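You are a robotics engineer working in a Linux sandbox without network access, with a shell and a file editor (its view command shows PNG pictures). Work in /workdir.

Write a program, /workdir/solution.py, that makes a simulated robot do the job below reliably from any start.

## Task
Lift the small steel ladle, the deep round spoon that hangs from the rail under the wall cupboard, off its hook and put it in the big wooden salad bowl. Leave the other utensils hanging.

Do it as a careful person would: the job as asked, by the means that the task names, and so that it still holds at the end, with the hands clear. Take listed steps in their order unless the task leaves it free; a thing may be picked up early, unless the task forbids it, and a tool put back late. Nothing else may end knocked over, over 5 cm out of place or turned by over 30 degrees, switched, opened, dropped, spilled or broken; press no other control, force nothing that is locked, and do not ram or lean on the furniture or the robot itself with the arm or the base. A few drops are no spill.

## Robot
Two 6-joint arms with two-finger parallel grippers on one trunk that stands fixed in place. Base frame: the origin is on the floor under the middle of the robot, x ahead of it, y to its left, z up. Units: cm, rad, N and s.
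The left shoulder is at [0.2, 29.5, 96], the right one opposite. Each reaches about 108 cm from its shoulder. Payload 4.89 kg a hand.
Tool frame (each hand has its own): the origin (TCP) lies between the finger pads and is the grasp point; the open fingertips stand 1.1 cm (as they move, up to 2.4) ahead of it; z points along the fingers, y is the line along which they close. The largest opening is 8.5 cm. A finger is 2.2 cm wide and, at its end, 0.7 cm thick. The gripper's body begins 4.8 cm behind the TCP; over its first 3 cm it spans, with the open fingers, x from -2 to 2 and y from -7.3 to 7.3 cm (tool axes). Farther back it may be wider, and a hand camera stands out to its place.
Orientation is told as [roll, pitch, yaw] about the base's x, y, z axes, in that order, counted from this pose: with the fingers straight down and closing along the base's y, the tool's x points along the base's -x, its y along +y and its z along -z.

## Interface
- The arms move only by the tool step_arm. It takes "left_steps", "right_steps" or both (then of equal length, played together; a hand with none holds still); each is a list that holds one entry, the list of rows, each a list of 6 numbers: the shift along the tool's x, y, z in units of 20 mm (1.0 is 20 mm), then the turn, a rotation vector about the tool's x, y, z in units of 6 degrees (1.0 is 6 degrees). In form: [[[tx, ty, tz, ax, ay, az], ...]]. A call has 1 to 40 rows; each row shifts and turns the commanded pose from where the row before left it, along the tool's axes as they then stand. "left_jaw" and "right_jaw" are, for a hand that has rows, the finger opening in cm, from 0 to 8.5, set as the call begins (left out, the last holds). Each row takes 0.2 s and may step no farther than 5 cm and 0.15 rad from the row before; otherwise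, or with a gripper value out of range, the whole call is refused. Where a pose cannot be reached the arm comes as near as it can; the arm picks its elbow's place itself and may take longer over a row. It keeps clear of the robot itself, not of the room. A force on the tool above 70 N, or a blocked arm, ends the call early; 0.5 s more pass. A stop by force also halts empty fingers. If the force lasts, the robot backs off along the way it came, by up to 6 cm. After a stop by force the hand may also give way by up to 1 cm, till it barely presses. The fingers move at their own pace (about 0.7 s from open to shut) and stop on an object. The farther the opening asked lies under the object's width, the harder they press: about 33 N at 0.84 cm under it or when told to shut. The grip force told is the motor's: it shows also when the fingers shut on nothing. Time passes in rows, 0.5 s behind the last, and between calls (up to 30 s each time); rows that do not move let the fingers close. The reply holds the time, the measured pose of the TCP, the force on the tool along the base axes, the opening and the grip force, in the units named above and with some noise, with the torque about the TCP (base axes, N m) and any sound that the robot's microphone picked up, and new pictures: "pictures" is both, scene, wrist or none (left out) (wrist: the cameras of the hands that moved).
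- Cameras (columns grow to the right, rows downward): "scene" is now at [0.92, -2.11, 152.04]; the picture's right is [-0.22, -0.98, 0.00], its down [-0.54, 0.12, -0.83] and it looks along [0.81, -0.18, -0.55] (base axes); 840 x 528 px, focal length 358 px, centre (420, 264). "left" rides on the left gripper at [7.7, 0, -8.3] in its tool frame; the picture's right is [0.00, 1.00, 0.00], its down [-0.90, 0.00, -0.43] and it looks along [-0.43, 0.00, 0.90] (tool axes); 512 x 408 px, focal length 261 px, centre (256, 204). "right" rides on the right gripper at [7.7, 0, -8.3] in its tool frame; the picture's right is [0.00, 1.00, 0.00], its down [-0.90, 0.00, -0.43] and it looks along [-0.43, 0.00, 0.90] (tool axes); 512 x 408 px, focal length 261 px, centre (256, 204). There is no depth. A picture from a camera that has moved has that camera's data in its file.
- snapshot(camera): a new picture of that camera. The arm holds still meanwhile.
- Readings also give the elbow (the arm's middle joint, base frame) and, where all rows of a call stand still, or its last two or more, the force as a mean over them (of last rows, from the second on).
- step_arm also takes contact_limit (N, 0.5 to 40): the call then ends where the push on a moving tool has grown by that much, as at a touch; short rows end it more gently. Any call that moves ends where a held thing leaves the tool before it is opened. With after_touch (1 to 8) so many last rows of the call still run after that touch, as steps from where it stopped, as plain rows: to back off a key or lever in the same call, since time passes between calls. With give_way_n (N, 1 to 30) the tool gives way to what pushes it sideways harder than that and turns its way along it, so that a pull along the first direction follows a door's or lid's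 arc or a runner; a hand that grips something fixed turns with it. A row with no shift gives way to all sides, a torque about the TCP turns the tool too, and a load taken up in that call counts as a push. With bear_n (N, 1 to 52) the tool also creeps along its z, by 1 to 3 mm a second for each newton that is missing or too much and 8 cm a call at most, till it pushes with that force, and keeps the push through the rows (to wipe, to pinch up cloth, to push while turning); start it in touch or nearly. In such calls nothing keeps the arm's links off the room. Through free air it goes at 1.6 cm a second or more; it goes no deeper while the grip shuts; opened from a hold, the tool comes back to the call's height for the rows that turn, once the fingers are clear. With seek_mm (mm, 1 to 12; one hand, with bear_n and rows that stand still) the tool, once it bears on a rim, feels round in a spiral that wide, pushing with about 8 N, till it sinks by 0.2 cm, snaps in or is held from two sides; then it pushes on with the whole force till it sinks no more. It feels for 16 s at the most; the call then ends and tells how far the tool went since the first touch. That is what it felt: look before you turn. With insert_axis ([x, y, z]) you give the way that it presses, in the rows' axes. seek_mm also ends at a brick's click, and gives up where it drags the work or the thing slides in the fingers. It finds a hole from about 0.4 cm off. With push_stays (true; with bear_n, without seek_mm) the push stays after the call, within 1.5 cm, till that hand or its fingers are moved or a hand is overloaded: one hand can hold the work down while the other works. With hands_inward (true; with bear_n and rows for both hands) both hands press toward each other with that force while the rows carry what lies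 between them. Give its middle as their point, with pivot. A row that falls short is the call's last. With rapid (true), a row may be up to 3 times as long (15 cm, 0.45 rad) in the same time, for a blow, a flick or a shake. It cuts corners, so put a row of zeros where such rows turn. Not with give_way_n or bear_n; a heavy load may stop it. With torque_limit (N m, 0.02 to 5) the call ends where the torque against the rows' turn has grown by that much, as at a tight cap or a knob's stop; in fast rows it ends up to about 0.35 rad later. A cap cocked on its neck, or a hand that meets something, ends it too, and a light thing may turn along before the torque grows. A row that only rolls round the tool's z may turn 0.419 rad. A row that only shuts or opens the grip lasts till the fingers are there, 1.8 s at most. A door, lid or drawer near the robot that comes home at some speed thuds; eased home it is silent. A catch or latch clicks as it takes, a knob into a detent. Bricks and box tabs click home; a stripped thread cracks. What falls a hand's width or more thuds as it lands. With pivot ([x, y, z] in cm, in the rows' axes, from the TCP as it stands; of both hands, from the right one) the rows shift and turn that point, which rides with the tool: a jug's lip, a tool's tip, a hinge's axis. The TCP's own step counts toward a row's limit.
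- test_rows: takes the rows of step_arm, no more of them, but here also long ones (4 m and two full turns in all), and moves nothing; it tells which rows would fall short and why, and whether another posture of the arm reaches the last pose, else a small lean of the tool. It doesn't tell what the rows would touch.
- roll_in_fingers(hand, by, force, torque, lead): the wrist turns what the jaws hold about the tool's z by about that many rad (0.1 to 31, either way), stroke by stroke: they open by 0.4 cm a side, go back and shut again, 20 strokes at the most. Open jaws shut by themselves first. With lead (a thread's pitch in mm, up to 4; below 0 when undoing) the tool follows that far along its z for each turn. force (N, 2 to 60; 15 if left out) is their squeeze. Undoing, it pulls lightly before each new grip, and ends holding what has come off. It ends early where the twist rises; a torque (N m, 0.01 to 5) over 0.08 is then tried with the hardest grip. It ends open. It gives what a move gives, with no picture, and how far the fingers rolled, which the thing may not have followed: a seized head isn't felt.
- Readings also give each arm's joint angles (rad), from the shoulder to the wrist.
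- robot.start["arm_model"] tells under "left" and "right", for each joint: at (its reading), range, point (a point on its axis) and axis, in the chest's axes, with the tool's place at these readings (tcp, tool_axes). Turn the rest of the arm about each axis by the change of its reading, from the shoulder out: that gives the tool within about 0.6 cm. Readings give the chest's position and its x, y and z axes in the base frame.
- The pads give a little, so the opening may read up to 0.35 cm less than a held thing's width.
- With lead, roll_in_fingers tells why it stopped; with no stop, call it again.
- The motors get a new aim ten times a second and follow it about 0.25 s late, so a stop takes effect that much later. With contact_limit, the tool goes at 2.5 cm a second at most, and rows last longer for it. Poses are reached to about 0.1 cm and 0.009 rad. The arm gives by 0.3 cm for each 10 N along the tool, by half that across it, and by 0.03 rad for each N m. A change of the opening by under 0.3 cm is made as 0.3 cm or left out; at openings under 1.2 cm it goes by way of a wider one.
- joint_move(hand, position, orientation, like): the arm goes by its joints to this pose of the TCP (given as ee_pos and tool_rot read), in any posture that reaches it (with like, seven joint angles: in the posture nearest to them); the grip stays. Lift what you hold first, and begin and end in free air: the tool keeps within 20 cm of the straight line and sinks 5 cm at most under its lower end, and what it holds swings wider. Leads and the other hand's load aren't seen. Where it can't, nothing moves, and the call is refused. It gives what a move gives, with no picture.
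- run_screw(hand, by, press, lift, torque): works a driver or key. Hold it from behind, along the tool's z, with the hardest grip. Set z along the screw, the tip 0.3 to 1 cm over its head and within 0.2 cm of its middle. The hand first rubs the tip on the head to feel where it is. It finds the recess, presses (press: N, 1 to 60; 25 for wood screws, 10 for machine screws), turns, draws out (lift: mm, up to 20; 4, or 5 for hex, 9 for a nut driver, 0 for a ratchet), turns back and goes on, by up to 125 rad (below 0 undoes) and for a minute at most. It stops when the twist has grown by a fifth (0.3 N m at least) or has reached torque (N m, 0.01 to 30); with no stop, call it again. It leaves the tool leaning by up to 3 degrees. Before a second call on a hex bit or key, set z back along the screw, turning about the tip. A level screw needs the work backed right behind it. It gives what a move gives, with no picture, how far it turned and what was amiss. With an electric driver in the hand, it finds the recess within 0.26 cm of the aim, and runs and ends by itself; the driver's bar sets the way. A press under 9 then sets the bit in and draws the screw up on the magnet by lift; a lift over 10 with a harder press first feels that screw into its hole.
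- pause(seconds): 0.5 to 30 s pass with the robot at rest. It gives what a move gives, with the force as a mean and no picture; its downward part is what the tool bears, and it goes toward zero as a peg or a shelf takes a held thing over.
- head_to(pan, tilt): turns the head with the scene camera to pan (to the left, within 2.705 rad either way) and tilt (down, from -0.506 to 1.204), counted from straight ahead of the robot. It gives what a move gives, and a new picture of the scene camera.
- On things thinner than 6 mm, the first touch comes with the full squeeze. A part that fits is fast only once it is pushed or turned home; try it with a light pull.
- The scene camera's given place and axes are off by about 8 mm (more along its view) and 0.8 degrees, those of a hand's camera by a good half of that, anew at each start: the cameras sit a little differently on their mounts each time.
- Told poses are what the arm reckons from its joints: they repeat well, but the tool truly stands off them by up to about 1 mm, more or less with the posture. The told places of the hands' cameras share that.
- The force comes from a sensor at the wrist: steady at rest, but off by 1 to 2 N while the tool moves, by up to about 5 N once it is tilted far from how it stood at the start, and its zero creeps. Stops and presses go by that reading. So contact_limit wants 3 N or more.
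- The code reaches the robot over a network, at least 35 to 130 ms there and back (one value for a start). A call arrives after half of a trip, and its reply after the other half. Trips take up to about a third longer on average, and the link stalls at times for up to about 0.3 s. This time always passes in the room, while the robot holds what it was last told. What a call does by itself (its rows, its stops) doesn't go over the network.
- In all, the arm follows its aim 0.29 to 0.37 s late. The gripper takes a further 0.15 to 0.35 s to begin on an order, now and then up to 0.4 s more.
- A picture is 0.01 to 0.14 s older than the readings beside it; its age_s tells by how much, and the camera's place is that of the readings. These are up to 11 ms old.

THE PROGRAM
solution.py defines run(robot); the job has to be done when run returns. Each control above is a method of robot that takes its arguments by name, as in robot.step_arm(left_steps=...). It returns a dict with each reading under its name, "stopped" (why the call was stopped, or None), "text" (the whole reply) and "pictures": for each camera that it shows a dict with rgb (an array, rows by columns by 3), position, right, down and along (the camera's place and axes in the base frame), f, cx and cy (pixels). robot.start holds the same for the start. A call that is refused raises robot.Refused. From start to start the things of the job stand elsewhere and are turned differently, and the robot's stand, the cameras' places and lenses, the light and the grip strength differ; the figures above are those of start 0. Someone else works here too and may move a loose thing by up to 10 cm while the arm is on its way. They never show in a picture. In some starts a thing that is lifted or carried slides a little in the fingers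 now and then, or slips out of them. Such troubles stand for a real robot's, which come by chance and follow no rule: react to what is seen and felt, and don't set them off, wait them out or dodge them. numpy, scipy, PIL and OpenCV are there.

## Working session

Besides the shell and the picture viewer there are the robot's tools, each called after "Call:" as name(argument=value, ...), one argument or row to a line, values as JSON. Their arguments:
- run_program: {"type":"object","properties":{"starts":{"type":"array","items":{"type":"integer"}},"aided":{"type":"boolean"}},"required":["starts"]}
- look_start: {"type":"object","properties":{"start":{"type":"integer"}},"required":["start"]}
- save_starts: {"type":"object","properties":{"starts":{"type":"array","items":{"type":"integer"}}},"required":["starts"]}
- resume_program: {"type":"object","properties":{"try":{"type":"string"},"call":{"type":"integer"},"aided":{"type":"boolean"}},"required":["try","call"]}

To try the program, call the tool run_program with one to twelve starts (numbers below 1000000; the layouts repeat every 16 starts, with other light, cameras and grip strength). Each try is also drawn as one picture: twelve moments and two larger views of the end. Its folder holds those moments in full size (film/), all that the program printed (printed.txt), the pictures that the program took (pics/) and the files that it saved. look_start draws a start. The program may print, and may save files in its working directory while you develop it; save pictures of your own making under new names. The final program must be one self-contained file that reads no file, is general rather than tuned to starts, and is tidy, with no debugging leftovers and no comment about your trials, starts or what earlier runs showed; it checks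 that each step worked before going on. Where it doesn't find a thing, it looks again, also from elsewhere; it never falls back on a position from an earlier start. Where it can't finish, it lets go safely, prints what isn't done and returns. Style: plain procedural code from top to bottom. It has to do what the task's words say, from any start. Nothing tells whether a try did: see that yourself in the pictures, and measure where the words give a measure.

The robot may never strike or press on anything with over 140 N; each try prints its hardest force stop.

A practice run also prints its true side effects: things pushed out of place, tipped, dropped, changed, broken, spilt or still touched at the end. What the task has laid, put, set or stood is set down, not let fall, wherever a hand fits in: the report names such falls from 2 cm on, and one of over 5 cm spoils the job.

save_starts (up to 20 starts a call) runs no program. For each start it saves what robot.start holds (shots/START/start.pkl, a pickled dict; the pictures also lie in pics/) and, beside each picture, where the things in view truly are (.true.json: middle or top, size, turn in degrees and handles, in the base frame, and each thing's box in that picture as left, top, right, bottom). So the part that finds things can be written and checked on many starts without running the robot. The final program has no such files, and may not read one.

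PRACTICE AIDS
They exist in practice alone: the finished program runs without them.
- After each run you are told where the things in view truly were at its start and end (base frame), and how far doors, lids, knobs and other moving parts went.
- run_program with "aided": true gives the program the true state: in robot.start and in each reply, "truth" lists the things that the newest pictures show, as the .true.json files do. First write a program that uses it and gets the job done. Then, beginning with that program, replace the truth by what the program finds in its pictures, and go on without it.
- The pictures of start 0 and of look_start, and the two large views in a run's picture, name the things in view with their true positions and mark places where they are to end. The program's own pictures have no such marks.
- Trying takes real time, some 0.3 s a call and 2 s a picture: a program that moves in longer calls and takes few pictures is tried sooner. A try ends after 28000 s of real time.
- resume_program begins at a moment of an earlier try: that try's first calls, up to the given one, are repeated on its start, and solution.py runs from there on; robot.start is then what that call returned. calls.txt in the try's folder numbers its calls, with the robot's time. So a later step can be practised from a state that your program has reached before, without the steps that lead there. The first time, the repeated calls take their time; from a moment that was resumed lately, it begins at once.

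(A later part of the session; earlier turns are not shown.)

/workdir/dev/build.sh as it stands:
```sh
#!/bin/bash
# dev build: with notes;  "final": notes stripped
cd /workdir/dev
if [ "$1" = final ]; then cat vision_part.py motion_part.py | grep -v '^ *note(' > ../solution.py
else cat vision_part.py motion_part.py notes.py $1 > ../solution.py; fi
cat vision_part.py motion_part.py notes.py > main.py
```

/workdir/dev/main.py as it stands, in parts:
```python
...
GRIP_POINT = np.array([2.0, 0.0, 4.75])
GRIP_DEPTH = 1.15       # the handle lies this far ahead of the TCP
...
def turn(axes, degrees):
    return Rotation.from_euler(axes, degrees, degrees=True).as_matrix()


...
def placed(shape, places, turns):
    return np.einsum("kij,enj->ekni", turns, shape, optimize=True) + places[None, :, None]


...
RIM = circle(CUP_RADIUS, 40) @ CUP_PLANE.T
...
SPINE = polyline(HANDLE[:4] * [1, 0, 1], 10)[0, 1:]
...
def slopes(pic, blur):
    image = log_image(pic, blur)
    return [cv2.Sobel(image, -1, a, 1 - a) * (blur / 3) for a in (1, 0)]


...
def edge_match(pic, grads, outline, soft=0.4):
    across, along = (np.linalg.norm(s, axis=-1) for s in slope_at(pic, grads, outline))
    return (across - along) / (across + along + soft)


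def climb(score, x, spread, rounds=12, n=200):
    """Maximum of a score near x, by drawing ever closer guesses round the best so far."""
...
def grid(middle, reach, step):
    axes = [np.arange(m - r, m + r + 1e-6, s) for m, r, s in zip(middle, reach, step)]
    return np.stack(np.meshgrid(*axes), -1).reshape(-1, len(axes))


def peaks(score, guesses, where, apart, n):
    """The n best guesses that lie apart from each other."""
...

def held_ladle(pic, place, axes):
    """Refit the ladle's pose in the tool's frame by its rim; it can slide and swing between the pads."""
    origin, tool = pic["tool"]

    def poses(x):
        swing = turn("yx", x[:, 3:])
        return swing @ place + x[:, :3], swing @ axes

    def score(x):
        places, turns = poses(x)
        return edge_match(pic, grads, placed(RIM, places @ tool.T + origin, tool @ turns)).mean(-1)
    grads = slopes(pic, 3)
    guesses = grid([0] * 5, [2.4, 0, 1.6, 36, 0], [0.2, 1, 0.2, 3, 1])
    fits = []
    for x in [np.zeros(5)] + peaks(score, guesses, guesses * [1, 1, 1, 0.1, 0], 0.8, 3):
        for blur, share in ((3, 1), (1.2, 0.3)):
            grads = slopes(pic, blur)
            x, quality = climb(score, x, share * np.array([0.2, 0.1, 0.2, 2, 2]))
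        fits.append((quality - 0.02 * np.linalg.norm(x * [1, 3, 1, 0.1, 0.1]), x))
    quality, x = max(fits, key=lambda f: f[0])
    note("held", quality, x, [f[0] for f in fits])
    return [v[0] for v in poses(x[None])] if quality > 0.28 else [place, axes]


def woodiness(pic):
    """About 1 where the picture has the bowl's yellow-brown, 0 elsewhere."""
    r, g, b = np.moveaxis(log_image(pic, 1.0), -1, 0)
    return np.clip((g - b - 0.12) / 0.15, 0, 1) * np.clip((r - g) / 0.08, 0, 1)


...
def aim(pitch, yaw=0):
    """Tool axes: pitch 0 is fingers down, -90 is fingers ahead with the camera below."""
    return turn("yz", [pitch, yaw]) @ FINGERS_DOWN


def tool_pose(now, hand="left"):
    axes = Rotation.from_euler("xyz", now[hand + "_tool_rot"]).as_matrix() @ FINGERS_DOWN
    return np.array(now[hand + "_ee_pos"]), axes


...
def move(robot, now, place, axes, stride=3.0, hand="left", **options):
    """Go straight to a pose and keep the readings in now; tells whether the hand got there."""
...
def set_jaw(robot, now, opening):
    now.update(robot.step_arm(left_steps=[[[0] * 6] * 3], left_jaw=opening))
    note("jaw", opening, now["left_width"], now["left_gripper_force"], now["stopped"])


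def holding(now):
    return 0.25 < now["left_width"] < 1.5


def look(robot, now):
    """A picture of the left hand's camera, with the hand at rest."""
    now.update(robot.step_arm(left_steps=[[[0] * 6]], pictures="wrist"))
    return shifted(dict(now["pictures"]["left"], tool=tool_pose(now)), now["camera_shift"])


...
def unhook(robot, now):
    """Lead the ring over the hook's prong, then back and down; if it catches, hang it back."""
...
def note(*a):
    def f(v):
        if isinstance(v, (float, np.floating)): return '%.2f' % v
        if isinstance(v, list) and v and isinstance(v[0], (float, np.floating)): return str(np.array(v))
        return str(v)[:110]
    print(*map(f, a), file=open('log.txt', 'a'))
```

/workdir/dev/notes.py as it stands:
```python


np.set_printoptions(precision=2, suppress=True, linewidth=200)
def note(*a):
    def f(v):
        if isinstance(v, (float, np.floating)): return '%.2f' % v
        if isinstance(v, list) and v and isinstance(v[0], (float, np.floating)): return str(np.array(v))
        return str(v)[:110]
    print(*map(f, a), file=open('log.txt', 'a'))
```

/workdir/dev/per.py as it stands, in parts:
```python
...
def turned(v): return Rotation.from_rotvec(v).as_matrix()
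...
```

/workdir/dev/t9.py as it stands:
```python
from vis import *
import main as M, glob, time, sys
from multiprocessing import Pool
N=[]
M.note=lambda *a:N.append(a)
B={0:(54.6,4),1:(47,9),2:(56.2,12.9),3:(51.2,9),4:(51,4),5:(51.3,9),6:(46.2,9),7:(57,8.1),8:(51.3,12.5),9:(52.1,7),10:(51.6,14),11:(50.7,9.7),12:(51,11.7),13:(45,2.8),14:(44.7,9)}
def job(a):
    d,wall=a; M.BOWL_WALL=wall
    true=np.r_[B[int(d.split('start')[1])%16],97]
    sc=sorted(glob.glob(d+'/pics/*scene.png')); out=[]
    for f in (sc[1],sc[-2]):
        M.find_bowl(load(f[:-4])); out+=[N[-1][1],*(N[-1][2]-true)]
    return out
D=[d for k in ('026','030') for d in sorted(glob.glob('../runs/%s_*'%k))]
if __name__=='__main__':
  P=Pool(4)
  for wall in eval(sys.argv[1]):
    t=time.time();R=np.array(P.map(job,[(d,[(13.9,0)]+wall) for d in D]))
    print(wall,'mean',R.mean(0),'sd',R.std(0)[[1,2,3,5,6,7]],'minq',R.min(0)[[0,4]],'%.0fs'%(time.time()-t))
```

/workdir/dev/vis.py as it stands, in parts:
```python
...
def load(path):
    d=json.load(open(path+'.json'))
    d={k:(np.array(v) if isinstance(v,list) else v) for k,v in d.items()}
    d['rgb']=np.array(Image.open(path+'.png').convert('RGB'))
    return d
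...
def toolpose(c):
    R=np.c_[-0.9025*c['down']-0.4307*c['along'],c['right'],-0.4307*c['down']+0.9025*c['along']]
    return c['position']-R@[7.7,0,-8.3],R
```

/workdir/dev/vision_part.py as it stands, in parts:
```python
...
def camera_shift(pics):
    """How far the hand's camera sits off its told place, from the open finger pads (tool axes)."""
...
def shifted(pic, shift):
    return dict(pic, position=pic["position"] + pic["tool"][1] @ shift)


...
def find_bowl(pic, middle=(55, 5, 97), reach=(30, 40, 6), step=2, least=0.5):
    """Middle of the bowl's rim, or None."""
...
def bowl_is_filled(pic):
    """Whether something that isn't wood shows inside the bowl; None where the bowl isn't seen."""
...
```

```bash
cd /workdir/dev; sed -i 's/^BOWL_WALL = .*/BOWL_WALL = [(BOWL_RADIUS, 0), (12.6, -4)]   # outer radius and height, counted from the rim/' vision_part.py; ./build.sh
cat > t10.py <<'E'
from t9 import *
def job2(a):
    d,wall=a; M.BOWL_WALL=wall
    true=np.r_[B[int(d.split('start')[1])%16],97]
    w=sorted(glob.glob(d+'/pics/*left.png')); sc=sorted(glob.glob(d+'/pics/*scene.png'))
    def wl(f):
        c=load(f[:-4]); c['tool']=toolpose(c); return c
    sh=M.camera_shift([wl(w[1]),wl(w[2])])
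    out=[]
    for off in ([0,0,0],[2,-2,2],[-3,2,-1]):
        M.find_bowl(M.shifted(wl(w[-1]),sh),true+off,[5,5,3],1,0.12); out+=[N[-1][1],*(N[-1][2]-true)]
    M.bowl_is_filled(load(sc[1][:-4])); out+=[N[-1][1]]
    M.bowl_is_filled(load(sc[-1][:-4])); out+=[N[-1][1]]
    return out
P=Pool(4)
for wall in ([],[(12.6,-4)]):
    R=np.array(P.map(job2,[(d,[(13.9,0)]+wall) for d in D])); print(wall); print(R.min(0)); print(R.mean(0)); print(R.max(0))
E
OMP_NUM_THREADS=1 python t10.py
```

```text
[]
[ 0.23 -0.41 -0.28 -0.07  0.23 -0.41 -0.28 -0.07  0.23 -0.41 -0.28 -0.07  0.    3.89]
[ 0.32 -0.12 -0.05  0.08  0.32 -0.12 -0.05  0.08  0.32 -0.12 -0.05  0.08  0.05  5.08]
[0.66 0.21 0.2  0.27 0.66 0.21 0.2  0.27 0.66 0.21 0.2  0.27 1.31 7.42]
[(12.6, -4)]
[ 0.23 -0.41 -0.28 -0.07  0.23 -0.41 -0.28 -0.07  0.23 -0.41 -0.28 -0.07  0.    3.93]
[ 0.32 -0.12 -0.05  0.08  0.32 -0.12 -0.05  0.08  0.32 -0.12 -0.05  0.08  0.    5.1 ]
[0.66 0.21 0.2  0.27 0.66 0.21 0.2  0.27 0.66 0.21 0.2  0.27 0.   7.44]
```

```bash
cd /workdir/dev; cat > t11.py <<'E'
from vis import *
import main as M, glob, time, sys, re
from multiprocessing import Pool
N=[]
M.note=lambda *a:N.append(a)
def wl(f):
    c=load(f[:-4]); c['tool']=toolpose(c); return c
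def job(d):
    w=sorted(glob.glob(d+'/pics/*left.png'))
    sh=M.camera_shift([wl(w[1]),wl(w[2])])
    ax=M.aim(-90,0).T; pl=np.array([0,0,1.15])-ax@M.GRIP_POINT
    t=time.time(); h=M.held_ladle(M.shifted(wl(w[-1]),sh),pl,ax)
    return '%s %.2f %s cup %s %.1fs'%(d[8:],N[-1][1],N[-1][2][3:],h[0],time.time()-t)
D=[d for k in ('026','030') for d in sorted(glob.glob('../runs/%s_*'%k))]
print('\n'.join(Pool(4).map(job,D)))
E
OMP_NUM_THREADS=1 python t11.py > a.txt
python - <<'E'
s=open('vision_part.py').read()
a=s.index('def held_ladle'); b=s.index('def woodiness')
s=s[:a]+'''def held_ladle(pic, place, axes):
    """Refit the ladle's pose in the tool's frame by its rim; it can slide, swing and twist between the pads."""
    origin, tool = pic["tool"]
    pinched = np.array([0, 0, GRIP_DEPTH])

    def poses(x):
        swing = turn("xy", x[:, 3:])
        return pinched + swing @ (place - pinched) + x[:, :3], swing @ axes

    def score(x):
        places, turns = poses(x)
        return edge_match(pic, grads, placed(RIM, places @ tool.T + origin, tool @ turns)).mean(-1)
    grads = slopes(pic, 3)
    guesses = grid([0] * 5, [2.4, 0, 1.2, 18, 36], [0.2, 1, 0.2, 6, 3])
    fits = []
    for x in [np.zeros(5)] + peaks(score, guesses, guesses * [1, 1, 1, 0.1, 0.1], 0.8, 4):
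        for blur, share in ((3, 1), (1.2, 0.3)):
            grads = slopes(pic, blur)
            x, quality = climb(score, x, share * np.array([0.2, 0.1, 0.2, 2, 2]))
        fits.append((quality - 0.02 * np.linalg.norm(x * [1, 3, 1, 0.1, 0.1]), x))
    quality, x = max(fits, key=lambda f: f[0])
    note("held", quality, x, [f[0] for f in fits])
    return [v[0] for v in poses(x[None])] if quality > 0.28 else [place, axes]


'''+s[b:]
open('vision_part.py','w').write(s)
E
./build.sh; OMP_NUM_THREADS=1 python t11.py > b.txt; paste -d'|' a.txt <(cut -d' ' -f2- b.txt)
```

```text
026_start113 0.39 [1.19 0.37] cup [ 4.74  0.15 -0.98] 0.6s|0.39 [0.38 1.17] cup [ 4.74  0.15 -0.98] 1.7s
026_start115 0.40 [-3.92  0.23] cup [ 5.07  0.05 -0.63] 0.7s|0.40 [ 0.21 -3.9 ] cup [ 5.07  0.04 -0.62] 1.2s
026_start116 0.41 [0.98 1.96] cup [ 4.49  0.05 -0.82] 0.3s|0.41 [1.94 0.98] cup [ 4.49  0.04 -0.82] 0.9s
026_start117 0.45 [0.23 0.83] cup [ 4.68  0.03 -0.71] 0.2s|0.45 [0.85 0.23] cup [ 4.68  0.03 -0.71] 1.3s
026_start118 0.49 [-0.05  0.  ] cup [ 4.9   0.04 -0.89] 0.6s|0.49 [-0.02 -0.04] cup [ 4.9   0.04 -0.89] 1.6s
026_start120 0.43 [ 0.8  -0.38] cup [ 4.7  -0.08 -0.91] 0.7s|0.44 [-0.3   0.84] cup [ 4.7  -0.09 -0.91] 1.3s
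026_start121 0.38 [1.22 0.24] cup [ 4.71  0.02 -0.77] 0.6s|0.36 [-0.67 -0.1 ] cup [ 4.64 -0.07 -0.57] 1.5s
026_start122 0.37 [-0.29  1.21] cup [ 4.74  0.01 -0.93] 0.7s|0.37 [ 1.29 -0.31] cup [ 4.74  0.01 -0.93] 1.3s
026_start123 0.51 [ 1.02 -0.74] cup [ 4.67  0.02 -0.93] 0.2s|0.51 [-0.73  1.  ] cup [ 4.67  0.02 -0.93] 1.4s
026_start124 0.41 [ 1.26 -0.87] cup [ 4.96 -0.06 -1.03] 0.2s|0.41 [-0.92  1.25] cup [ 4.96 -0.06 -1.03] 1.4s
026_start125 0.53 [ 0.51 -0.59] cup [ 4.76 -0.03 -1.05] 0.2s|0.53 [-0.58  0.52] cup [ 4.76 -0.03 -1.05] 1.4s
026_start126 0.44 [-0.13 -1.6 ] cup [ 4.7  -0.05 -0.83] 0.5s|0.44 [-1.59 -0.13] cup [ 4.7  -0.05 -0.83] 1.4s
030_start128 0.38 [ 0.49 -7.34] cup [ 4.72 -0.53 -0.55] 0.2s|0.39 [-7.27  0.44] cup [ 4.72 -0.53 -0.55] 1.3s
030_start130 0.30 [-4.   -3.44] cup [ 4.48 -0.05 -0.06] 0.2s|0.38 [-3.41 -0.35] cup [ 4.69 -0.27 -0.75] 1.3s
030_start135 0.24 [-0.47  3.17] cup [ 4.75  0.   -0.85] 0.7s|0.37 [10.8  -1.86] cup [ 4.7   0.8  -0.51] 1.4s
030_start144 0.37 [-0.   -1.85] cup [ 4.69 -0.23 -0.62] 0.4s|0.37 [-1.89  0.08] cup [ 4.69 -0.23 -0.62] 1.7s
030_start146 0.42 [ 0.85 -2.62] cup [ 4.71 -0.22 -0.89] 0.7s|0.43 [-2.63  0.85] cup [ 4.71 -0.23 -0.89] 1.9s
030_start151 0.41 [0.62 1.96] cup [ 4.81  0.14 -0.97] 0.5s|0.41 [2.05 0.66] cup [ 4.81  0.15 -0.98] 1.0s
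030_start160 0.22 [16.61 -6.54] cup [ 4.75  0.   -0.85] 0.4s|0.25 [-15.61  -3.28] cup [ 4.75  0.   -0.85] 0.7s
030_start162 0.28 [-4.1  -0.52] cup [ 4.82 -0.42 -0.33] 0.3s|0.31 [-7.56  1.93] cup [ 4.65 -0.44 -0.46] 0.7s
030_start167 0.40 [ 0.47 -0.27] cup [ 4.8  -0.01 -0.87] 0.3s|0.40 [-0.32  0.52] cup [ 4.8  -0.01 -0.87] 1.6s
030_start176 0.40 [ 0.25 -2.25] cup [ 5.09 -0.15 -0.99] 0.3s|0.41 [-2.34  0.32] cup [ 5.09 -0.15 -0.99] 0.8s
030_start178 0.30 [ 2.84 -0.16] cup [ 4.93 -0.01 -0.98] 0.2s|0.30 [-0.17  2.88] cup [ 4.94 -0.01 -0.98] 1.0s
030_start194 0.40 [-0.27 -2.06] cup [ 4.67 -0.14 -0.61] 0.2s|0.40 [-2.15 -0.24] cup [ 4.67 -0.14 -0.61] 0.8s
```

```bash
cd /workdir/dev; python - <<'E'
s=open('vision_part.py').read()
s=s.replace('''    pinched = np.array([0, 0, GRIP_DEPTH])

    def poses(x):
        swing = turn("xy", x[:, 3:])
''','''    pinched, handle = np.array([0, 0, GRIP_DEPTH]), axes @ (SPINE[1] - SPINE[0])
    handle /= np.linalg.norm(handle)

    def poses(x):
        swing = turn("y", x[:, 4:]) @ Rotation.from_rotvec(x[:, 3:4] * handle, degrees=True).as_matrix()
''')
open('vision_part.py','w').write(s)
E
./build.sh; python -c "
import main as M; print(M.SPINE)"; OMP_NUM_THREADS=1 python t11.py
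```

```text
[[ 2.19  0.    3.65]
 [ 2.05  0.    4.48]
 [ 1.9   0.    5.31]
 [ 1.75  0.    6.14]
 [ 1.6   0.    6.97]
 [ 1.49  0.    7.81]
 [ 1.41  0.    8.65]
 [ 1.33  0.    9.49]
 [ 1.24  0.   10.33]]
026_start113 0.39 [-0.5   1.24] cup [ 4.74  0.15 -0.99] 1.5s
026_start115 0.40 [-0.19 -3.88] cup [ 5.07  0.05 -0.63] 1.6s
026_start116 0.42 [-2.13  0.75] cup [ 4.48  0.05 -0.81] 1.2s
026_start117 0.46 [-1.42  0.51] cup [ 4.69  0.05 -0.76] 1.7s
026_start118 0.49 [ 0.02 -0.05] cup [ 4.9   0.04 -0.89] 0.8s
026_start120 0.43 [0.26 0.82] cup [ 4.7  -0.09 -0.92] 0.5s
026_start121 0.36 [ 0.86 -0.08] cup [ 4.64 -0.07 -0.57] 1.4s
026_start122 0.36 [-1.35 -0.34] cup [ 4.74  0.02 -0.92] 1.6s
026_start123 0.51 [0.74 1.03] cup [ 4.67  0.02 -0.93] 0.5s
026_start124 0.41 [0.91 1.26] cup [ 4.96 -0.06 -1.03] 0.5s
026_start125 0.53 [0.62 0.5 ] cup [ 4.76 -0.03 -1.05] 0.5s
026_start126 0.45 [ 1.91 -0.13] cup [ 4.71 -0.04 -0.85] 0.5s
030_start128 0.40 [8.49 0.1 ] cup [ 4.67 -0.49 -0.46] 1.4s
030_start130 0.38 [ 4.33 -0.42] cup [ 4.68 -0.29 -0.74] 1.1s
030_start135 0.37 [-13.49  -1.42] cup [ 4.73  0.77 -0.59] 1.4s
030_start144 0.37 [2.01 0.16] cup [ 4.7  -0.23 -0.65] 1.0s
030_start146 0.44 [3.37 0.88] cup [ 4.73 -0.21 -0.9 ] 1.3s
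030_start151 0.42 [-2.13  0.47] cup [ 4.76  0.1  -0.89] 0.9s
030_start160 0.37 [18.04 -1.77] cup [ 4.94 -0.96 -0.55] 0.5s
030_start162 0.36 [ 7.87 -0.62] cup [ 4.58 -0.47 -0.4 ] 1.2s
030_start167 0.40 [0.24 0.6 ] cup [ 4.8  -0.01 -0.88] 0.6s
030_start176 0.40 [ 2.47 -0.32] cup [ 5.07 -0.19 -0.9 ] 0.6s
030_start178 0.32 [-2.19  2.43] cup [ 4.9  -0.05 -1.1 ] 0.5s
030_start194 0.41 [3.35 0.01] cup [ 4.69 -0.16 -0.66] 0.5s
```

```bash
cd /workdir/dev; cat ../runs/030_start135/calls.txt | tr '\n' ';'; grep -E -A3 '^refine' ../runs/030_start135/log.txt | cut -c1-120; cat > tw.py <<'E'

def run(robot):
    now = dict(robot.start, camera_shift=np.zeros(3))
    ax=aim(-90,0).T; pl=np.array([0,0,1.15])-ax@GRIP_POINT
    def show(s):
        h=held_ladle(look(robot,now),pl,ax)
        print(s,now['left_width'],h[0],np.degrees(Rotation.from_matrix(h[1]@ax.T).as_rotvec()))
    show('pinched')
    grip, tool = tool_pose(now)
    for w in [[0, 0, 0.55], [-2.1, 0, 2.3], [-5, 0, 2.3], [-9, -0.5, -3],[-24,0,-4]]:
        move(robot, now, grip+w, tool, 0.3, contact_limit=8); show(w)
    move(robot,now,[58,8,111],aim(-24),2); show('over')
    robot.head_to(pan=2.5,tilt=-0.4)
E
./build.sh tw.py
```

```text
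1 2.5 s step_arm;2 5.1 s step_arm;3 6.3 s head_to;4 7.5 s head_to;5 10.3 s step_arm;6 13.5 s step_arm;7 14.4 s step_arm;8 16.2 s step_arm;9 17.1 s step_arm;10 17.8 s test_rows;11 19.7 s step_arm;12 21.2 s step_arm;13 22.2 s step_arm;14 25.6 s step_arm;15 27.6 s step_arm;16 28.7 s step_arm;17 31.4 s step_arm;18 34.2 s step_arm;19 39.5 s step_arm;20 42.0 s step_arm;21 44.7 s step_arm;22 45.7 s step_arm;23 47.0 s head_to;24 48.9 s step_arm;25 55.9 s step_arm;26 57.7 s step_arm;27 60.9 s step_arm;28 64.4 s step_arm;29 65.4 s head_to;refine 0.43 [ 92.67  -5.02 116.1 ] [ 0.43 -0.14  0.1  -0.16 -0.56  2.87]
yaw 0 0
jaw 4 4.04 0.10 None
move left [ 87.62  -4.95 120.87] [ 87.64  -4.96 120.86] [2.4 1.6 0.5] 4.04 0.10 None
refine 0.41 [ 92.53  -4.98 116.07] [-0.14  0.04 -0.03  0.12  0.36 -0.11]
move left [ 93.36  -4.92 120.83] [ 93.36  -4.95 120.79] [2.6 1.4 0.9] 4.04 0.00 None
jaw 0 0.76 35.80 None
move left [ 93.37  -4.95 121.33] [ 93.41  -4.95 121.32] [2.4 1.2 0.3] 0.76 35.70 None
```

Call:
resume_program(
  try="030_start135",
  call=15,
)

```text
start 135: the program ran to its end; ended at 66 s after 15 calls; force stops 0; side effects: ladle is still touched; picture: runs/031_start135/film.png
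truly, at the start (base frame, cm): small ladle middle [92.5, -4.8, 122.6], turned -90.0 degrees; wooden salad bowl middle [57.0, 8.1, 91.5], turned -90.0 degrees; paper towel box door middle [77.6, 6.9, 134.3], turned to 0.0 degrees (shut 0.0, open 100.0)
truly, at the end (base frame, cm): small ladle middle [59.1, 8.5, 112.5], turned -97.0 degrees; wooden salad bowl middle [57.0, 8.1, 91.5], turned -90.0 degrees; first screen leaf middle [70.4, -14.0, 105.5], turned to 0.0 degrees (shut 0.0, open 165.0); ninth rack link middle [68.1, 23.5, 86.4], turned to -0.0 degrees (shut 0.0, open 85.0); drinking glass middle [82.5, 12.9, 92.0], turned -90.0 degrees; eighth rack link middle [68.1, 26.8, 86.4], turned to -0.0 degrees (shut 0.0, open 85.0); seventh rack link middle [68.1, 30.1, 86.4], turned to 0.0 degrees (shut 0.0, open 85.0); second screen leaf middle [85.6, -14.1, 105.5], turned to 0.0 degrees (shut 0.0, open 85.0); sixth rack link middle [68.1, 33.4, 86.4], turned to -0.0 degrees (shut 0.0, open 85.0); solid turner middle [93.5, 14.3, 121.5], turned -90.0 degrees; steel spoon rest middle [83.0, -3.1, 86.6], turned -82.0 degrees; fifth rack link middle [68.1, 36.8, 86.4], turned to -0.0 degrees (shut 0.0, open 85.0); fourth rack link middle [68.1, 40.1, 86.4], turned to 0.0 degrees (shut 0.0, open 85.0); left pan support middle [67.5, -29.2, 92.1], turned -90.0 degrees; third rack link middle [68.1, 43.4, 86.4], turned to 0.0 degrees (shut 0.0, open 85.0)
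truly, parts that move: paper towel box door turns from 0 (shut) to 100 (open) degrees: 0 at the start, 0 to 0 on the way, 0 at the end; ninth rack link turns from 0 (shut) to 85 (open) degrees: -0 at the start, -0 to -0 on the way, -0 at the end; eighth rack link turns from 0 (shut) to 85 (open) degrees: -0 at the start, -0 to -0 on the way, -0 at the end; seventh rack link turns from 0 (shut) to 85 (open) degrees: 0 at the start, 0 to 0 on the way, 0 at the end; sixth rack link turns from 0 (shut) to 85 (open) degrees: -0 at the start, -0 to -0 on the way, -0 at the end; first screen leaf turns from 0 (shut) to 165 (open) degrees: 0 at the start, 0 to 0 on the way, 0 at the end; second screen leaf turns from 0 (shut) to 85 (open) degrees: 0 at the start, 0 to 0 on the way, 0 at the end; silicone tipped tongs arm turns from 0 (shut) to 12 (open) degrees: -0 at the start, -0 to -0 on the way, -0 at the end
pinched 0.76 [ 4.8   0.02 -1.33] [ 2.78 -0.39  0.48]
[0, 0, 0.55] 0.76 [ 4.86  0.07 -1.4 ] [1.56 0.2  0.26]
[-2.1, 0, 2.3] 0.76 [ 4.81  0.29 -1.16] [ 3.39 -0.64  0.6 ]
[-5, 0, 2.3] 0.76 [ 4.8   0.4  -1.15] [ 4.77 -0.41  0.83]
[-9, -0.5, -3] 0.76 [ 4.85  0.3  -1.3 ] [ 4.59 -0.08  0.78]
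[-24, 0, -4] 0.76 [ 4.92  0.42 -1.34] [ 8.43 -0.13  1.45]
over 0.76 [ 4.84  0.8  -1.02] [13.37 -1.49  2.46]
```

```bash
cd /workdir/dev; cat > tw2.py <<'E'

def run(robot):
    now = dict(robot.start, camera_shift=np.zeros(3))
    ax=aim(-90,0).T; pl=np.array([0,0,1.15])-ax@GRIP_POINT
    def show(s):
        h=held_ladle(look(robot,now),pl,ax)
        print('%.0fs'%now['time'],s,now['left_width'],now['left_gripper_force'],h[0],np.degrees(Rotation.from_matrix(h[1]@ax.T).as_rotvec())[0].round(1))
    if JAW: set_jaw(robot,now,JAW)
    show('pinched')
    unhook(robot,now); show('off')
    robot.pause(seconds=20); show('still')
    move(robot,now,[58,8,111],aim(-24),2); show('over')
    robot.pause(seconds=20); show('still')
    for i in range(5):
        if not holding(now): break
        move(robot,now,[58.5,8,100],aim(-24),0.4);move(robot,now,[58.5,8,111],aim(-24),0.4); show('moved')
    robot.head_to(pan=2.5,tilt=-0.4)
JAW=0
E
./build.sh tw2.py
```

```text
(no output)
```

Call:
resume_program(
  try="030_start135",
  call=15,
)

```text
start 135: the program ran to its end; ended at 166 s after 29 calls; force stops 0; side effects: ladle is still touched; picture: runs/032_start135/film.png
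truly, at the start (base frame, cm): small ladle middle [92.5, -4.8, 122.6], turned -90.0 degrees; wooden salad bowl middle [57.0, 8.1, 91.5], turned -90.0 degrees; paper towel box door middle [77.6, 6.9, 134.3], turned to 0.0 degrees (shut 0.0, open 100.0)
truly, at the end (base frame, cm): small ladle middle [59.6, 8.6, 112.4], turned -99.0 degrees; wooden salad bowl middle [57.0, 8.1, 91.5], turned -90.0 degrees; first screen leaf middle [70.4, -14.0, 105.5], turned to 0.0 degrees (shut 0.0, open 165.0); ninth rack link middle [68.1, 23.5, 86.4], turned to -0.0 degrees (shut 0.0, open 85.0); drinking glass middle [82.5, 12.9, 92.0], turned -90.0 degrees; eighth rack link middle [68.1, 26.8, 86.4], turned to -0.0 degrees (shut 0.0, open 85.0); seventh rack link middle [68.1, 30.1, 86.4], turned to 0.0 degrees (shut 0.0, open 85.0); second screen leaf middle [85.6, -14.1, 105.5], turned to 0.0 degrees (shut 0.0, open 85.0); solid turner middle [93.5, 14.3, 121.5], turned -90.0 degrees; steel spoon rest middle [83.0, -3.1, 86.6], turned -82.0 degrees; sixth rack link middle [68.1, 33.4, 86.4], turned to -0.0 degrees (shut 0.0, open 85.0); fifth rack link middle [68.1, 36.8, 86.4], turned to -0.0 degrees (shut 0.0, open 85.0); fourth rack link middle [68.1, 40.1, 86.4], turned to 0.0 degrees (shut 0.0, open 85.0); left pan support middle [67.5, -29.2, 92.1], turned -90.0 degrees; third rack link middle [68.1, 43.4, 86.4], turned to 0.0 degrees (shut 0.0, open 85.0)
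truly, parts that move: paper towel box door turns from 0 (shut) to 100 (open) degrees: 0 at the start, 0 to 0 on the way, 0 at the end; silicone tipped tongs arm turns from 0 (shut) to 12 (open) degrees: -0 at the start, -0 to -0 on the way, -0 at the end; second screen leaf turns from 0 (shut) to 85 (open) degrees: 0 at the start, 0 to 0 on the way, 0 at the end; third screen leaf turns from 0 (shut) to 165 (open) degrees: -0 at the start, -0 to -0 on the way, -0 at the end; first screen leaf turns from 0 (shut) to 165 (open) degrees: 0 at the start, 0 to 0 on the way, 0 at the end; ninth rack link turns from 0 (shut) to 85 (open) degrees: -0 at the start, -0 to -0 on the way, -0 at the end; eighth rack link turns from 0 (shut) to 85 (open) degrees: -0 at the start, -0 to -0 on the way, -0 at the end; seventh rack link turns from 0 (shut) to 85 (open) degrees: 0 at the start, 0 to 0 on the way, 0 at the end
28s pinched 0.76 35.7 [ 4.69  0.27 -0.86] 0.9
44s off 0.76 35.2 [ 4.82  0.09 -1.38] 1.7
66s still 0.76 36.0 [ 4.67 -0.15 -0.89] 1.7
70s over 0.76 35.5 [ 4.91  0.39 -1.2 ] 4.5
92s still 0.76 35.7 [ 4.92  0.44 -1.17] 5.4
106s moved 0.76 36.7 [ 4.89  0.39 -1.07] 5.6
120s moved 0.76 35.9 [ 4.82  0.25 -0.75] 3.9
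135s moved 0.76 35.8 [ 5.07  0.4  -1.02] 5.1
149s moved 0.76 35.7 [ 4.86  0.43 -1.09] 8.8
163s moved 0.76 35.4 [ 4.99  0.93 -0.97] 16.0
```

```bash
cd /workdir/dev; ./build.sh final; cd ..; grep -n 'note\|open(' solution.py; awk 'length>120{print FNR": "length}' solution.py; python -c "import solution"; rm -rf __pycache__; sed -n '1,30p;135,262p' solution.py
```

```text
"""Take the small steel ladle off its hook and lay it in the wooden salad bowl (left arm)."""
import cv2
import numpy as np
from scipy.spatial.transform import Rotation

FINGERS_DOWN = np.diag([-1.0, 1.0, -1.0])
LEFT_PARK, RIGHT_PARK, OVER_COUNTER = [34, 38, 128], [28, -42, 135], [48, 22, 124]
HEAD_VIEWS = [(0.05, 0.52), (-0.25, 0.4), (0.35, 0.7)]           # pan, tilt
RAIL_VIEWS = [([52, 14, 122], -90), ([50, 24, 120], -80)]        # place and pitch of the hand
COUNTER_VIEWS = [([45, 12, 126], 0), ([45, 28, 126], 0)]

# Ladle frame: origin in the middle of the cup's rim, axes as the base's while it hangs.
CUP_RADIUS, CUP_TILT = 3.28, 43
HANDLE = np.array([[2.4, 0.27, 2.4], [2.0, 0.35, 4.75], [1.55, 0.44, 7.25],
                   [1.2, 0.54, 10.75], [1.0, 0.55, 14.25]])   # x, half width, z
RING_MIDDLE = np.array([0.9, 0.0, 15.35])
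GRIP_POINT = np.array([2.0, 0.0, 4.75])
GRIP_DEPTH = 1.15       # the handle lies this far ahead of the TCP
BOWL_RADIUS = 13.9
BOWL_WALL = [(BOWL_RADIUS, 0), (12.6, -4)]   # outer radius and height, counted from the rim
REST_PITCH = 66         # from hanging to lying with the ring on the bowl's wall
REST_OFFSET = np.array([-3.1, 0.0, -7.75])   # the cup from the middle of the bowl's rim


def turn(axes, degrees):
    return Rotation.from_euler(axes, degrees, degrees=True).as_matrix()


def circle(radius, n):
    """Points of a circle and, as every outline here, points a little farther along it."""
            for pic, g in zip(pics, grads):
                outline = (pads[:, None] - shifts[None, :, None]) @ pic["tool"][1].T + pic["tool"][0]
                across, along = (s.mean(-1) for s in slope_at(pic, g, outline))
                total += ((across - abs(along)) / (abs(across) + abs(along) + 0.3)).mean(-1)
            return total / len(pics)
        shift, quality = climb(score, shift, [spread] * 3, n=400)
    return shift if quality > 0.25 else np.zeros(3)


def shifted(pic, shift):
    return dict(pic, position=pic["position"] + pic["tool"][1] @ shift)


def ladle_edge_match(pic, grads, places, turns):
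    match = edge_match(pic, grads, placed(LADLE_EDGES, places, turns))
    rim, left, right, ring = (np.maximum(m.mean(-1), 0.01) for m in np.split(match, [40, 56, 72], -1))
    return rim ** 0.45 * (left * right) ** 0.25 * (ring + 0.1) ** 0.05


def ladle_tint_match(pic, tint, places, turns):
    inside, outside = (sample(tint, project(pic, q)) for q in placed(LADLE_IN_OUT, places, turns))
    match = np.clip((outside - inside) / 0.15, -1, 1)
    cup, left, right = (np.maximum(m.mean(-1), 0.01) for m in np.split(match, [20, 29], -1))
    return cup ** 0.5 * (left * right) ** 0.25


def find_hanging_ladle(pic, middle=(92, 0, 118), reach=(20, 45, 15), twist=0):
    """Place and axes of a steel cup under an upright handle, before the green tiles, or None."""
    tint = log_image(pic, 0.7) @ np.float32([-1, 1, 0])
    grads, upright = slopes(pic, 0.8), np.eye(3)[None]

    def score(x):
        places, turns = x[:, :3], turn("z", x[:, 3:].clip(-35, 35))
        match = ladle_tint_match(pic, tint, places, turns) * ladle_edge_match(pic, grads, places, turns)
        return match * (1 - abs(x[:, 3]) / 200)
    guesses = grid(middle, reach, [4, 0.4, 0.6])
    found = []
    for guess in peaks(lambda g: ladle_tint_match(pic, tint, g, upright), guesses, project(pic, guesses), 16, 3):
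        ways = np.eye(4)
        ways[:3, :3] = (guess - pic["position"]) / 25, 0.3 * pic["right"], 0.3 * pic["down"]
        step, quality = climb(lambda s: score([*guess, 0] + s @ ways), np.zeros(4), [1, 1, 1, twist], 15, 300)
        found.append((quality, [*guess, 0] + step @ ways))
    quality, x = max(found, key=lambda f: f[0])
    return (x[:3], turn("z", x[3])) if quality > 0.16 else None


def refine_ladle(pics, place, axes, shift_spread, turn_spread):
    """Fit the ladle's outline to the pictures; gives its place, its axes and the fit's quality."""
    x = np.zeros(6)
    for blur, share in ((3, 1), (1.5, 0.4), (0.8, 0.15)):
        grads = [slopes(pic, blur) for pic in pics]

        def score(x):
            turns = Rotation.from_rotvec(x[:, 3:], degrees=True).as_matrix() @ axes
            return np.mean([ladle_edge_match(pic, g, place + x[:, :3], turns) for pic, g in zip(pics, grads)], 0)
        x, quality = climb(score, x, share * np.r_[shift_spread, turn_spread], rounds=15)
    return place + x[:3], Rotation.from_rotvec(x[3:], degrees=True).as_matrix() @ axes, quality


def held_ladle(pic, place, axes):
    """Refit the ladle's pose in the tool's frame by its rim; it can slide, swing and twist between the pads."""
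    origin, tool = pic["tool"]
    pinched, handle = np.array([0, 0, GRIP_DEPTH]), axes @ (SPINE[1] - SPINE[0])
    handle /= np.linalg.norm(handle)

    def poses(x):
        swing = turn("y", x[:, 4:]) @ Rotation.from_rotvec(x[:, 3:4] * handle, degrees=True).as_matrix()
        return pinched + swing @ (place - pinched) + x[:, :3], swing @ axes

    def score(x):
        places, turns = poses(x)
        return edge_match(pic, grads, placed(RIM, places @ tool.T + origin, tool @ turns)).mean(-1)
    grads = slopes(pic, 3)
    guesses = grid([0] * 5, [2.4, 0, 1.2, 18, 36], [0.2, 1, 0.2, 6, 3])
    fits = []
    for x in [np.zeros(5)] + peaks(score, guesses, guesses * [1, 1, 1, 0.1, 0.1], 0.8, 4):
        for blur, share in ((3, 1), (1.2, 0.3)):
            grads = slopes(pic, blur)
            x, quality = climb(score, x, share * np.array([0.2, 0.1, 0.2, 2, 2]))
        fits.append((quality - 0.02 * np.linalg.norm(x * [1, 3, 1, 0.1, 0.1]), x))
    quality, x = max(fits, key=lambda f: f[0])
    return [v[0] for v in poses(x[None])] if quality > 0.28 else [place, axes]


def woodiness(pic):
    """About 1 where the picture has the bowl's yellow-brown, 0 elsewhere."""
    r, g, b = np.moveaxis(log_image(pic, 1.0), -1, 0)
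    return np.clip((g - b - 0.12) / 0.15, 0, 1) * np.clip((r - g) / 0.08, 0, 1)


def find_bowl(pic, middle=(55, 5, 97), reach=(30, 40, 6), step=2, least=0.5):
    """Middle of the bowl's rim, or None."""
    wood = woodiness(pic)
    ring = circle(1, 90)[0]

    def outline(places, wider):
        rings = np.array([project(pic, places[:, None] + ring * (r + wider) + [0, 0, z]) for r, z in BOWL_WALL])
        outermost = np.linalg.norm(rings - project(pic, places)[:, None], axis=-1).argmax(0)
        return np.choose(outermost[..., None], rings)

    def score(places, band):
        return (sample(wood, outline(places, -band)) * sample(1 - 1.5 * wood, outline(places, band))).mean(-1)
    guesses = grid(middle, reach, [step] * 3)
    place = peaks(lambda g: score(g, step), guesses, guesses, 1, 1)[0]
    for band in (0.6, 0.2):
        place, _ = climb(lambda g: score(g, band), place, [band] * 3)
    quality = score(place[None], 0.8)[0]
    return place if quality > least else None


def bowl_is_filled(pic):
    """Whether something that isn't wood shows inside the bowl; None where the bowl isn't seen."""
    bowl = find_bowl(pic)
    if bowl is None:
        return None
    inside = grid([0, 0, 0], [BOWL_RADIUS, BOWL_RADIUS, 0], [0.25] * 3)
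    inside = inside[np.linalg.norm(inside, axis=1) < BOWL_RADIUS - 1.1]
    share = sample(np.float32(woodiness(pic) < 0.3), project(pic, bowl + inside[None])).mean()
    return share > 0.015


# ---------------------------------------------------------------- moves

def need(condition, trouble):
    if not condition:
        raise RuntimeError(trouble)
```

```bash
cd /workdir/dev; python - <<'E'
s=open('vision_part.py').read()
s=s.replace('''    """Place and axes of a steel cup under an upright handle, before the green tiles, or None."""
''','''    """Place and axes of a steel cup under an upright handle, before the green tiles, or None.

    It is sought within reach of middle; twist is about how many degrees it may hang turned.
    """
''')
open('vision_part.py','w').write(s)
E
./build.sh final; cd ..; python -B -c "import solution"; grep -c 'note(' solution.py; md5sum solution.py; cp solution.py dev/final_v4.py
```

```text
0
f97b3053eff16418ac49358cd83abf03  solution.py
```

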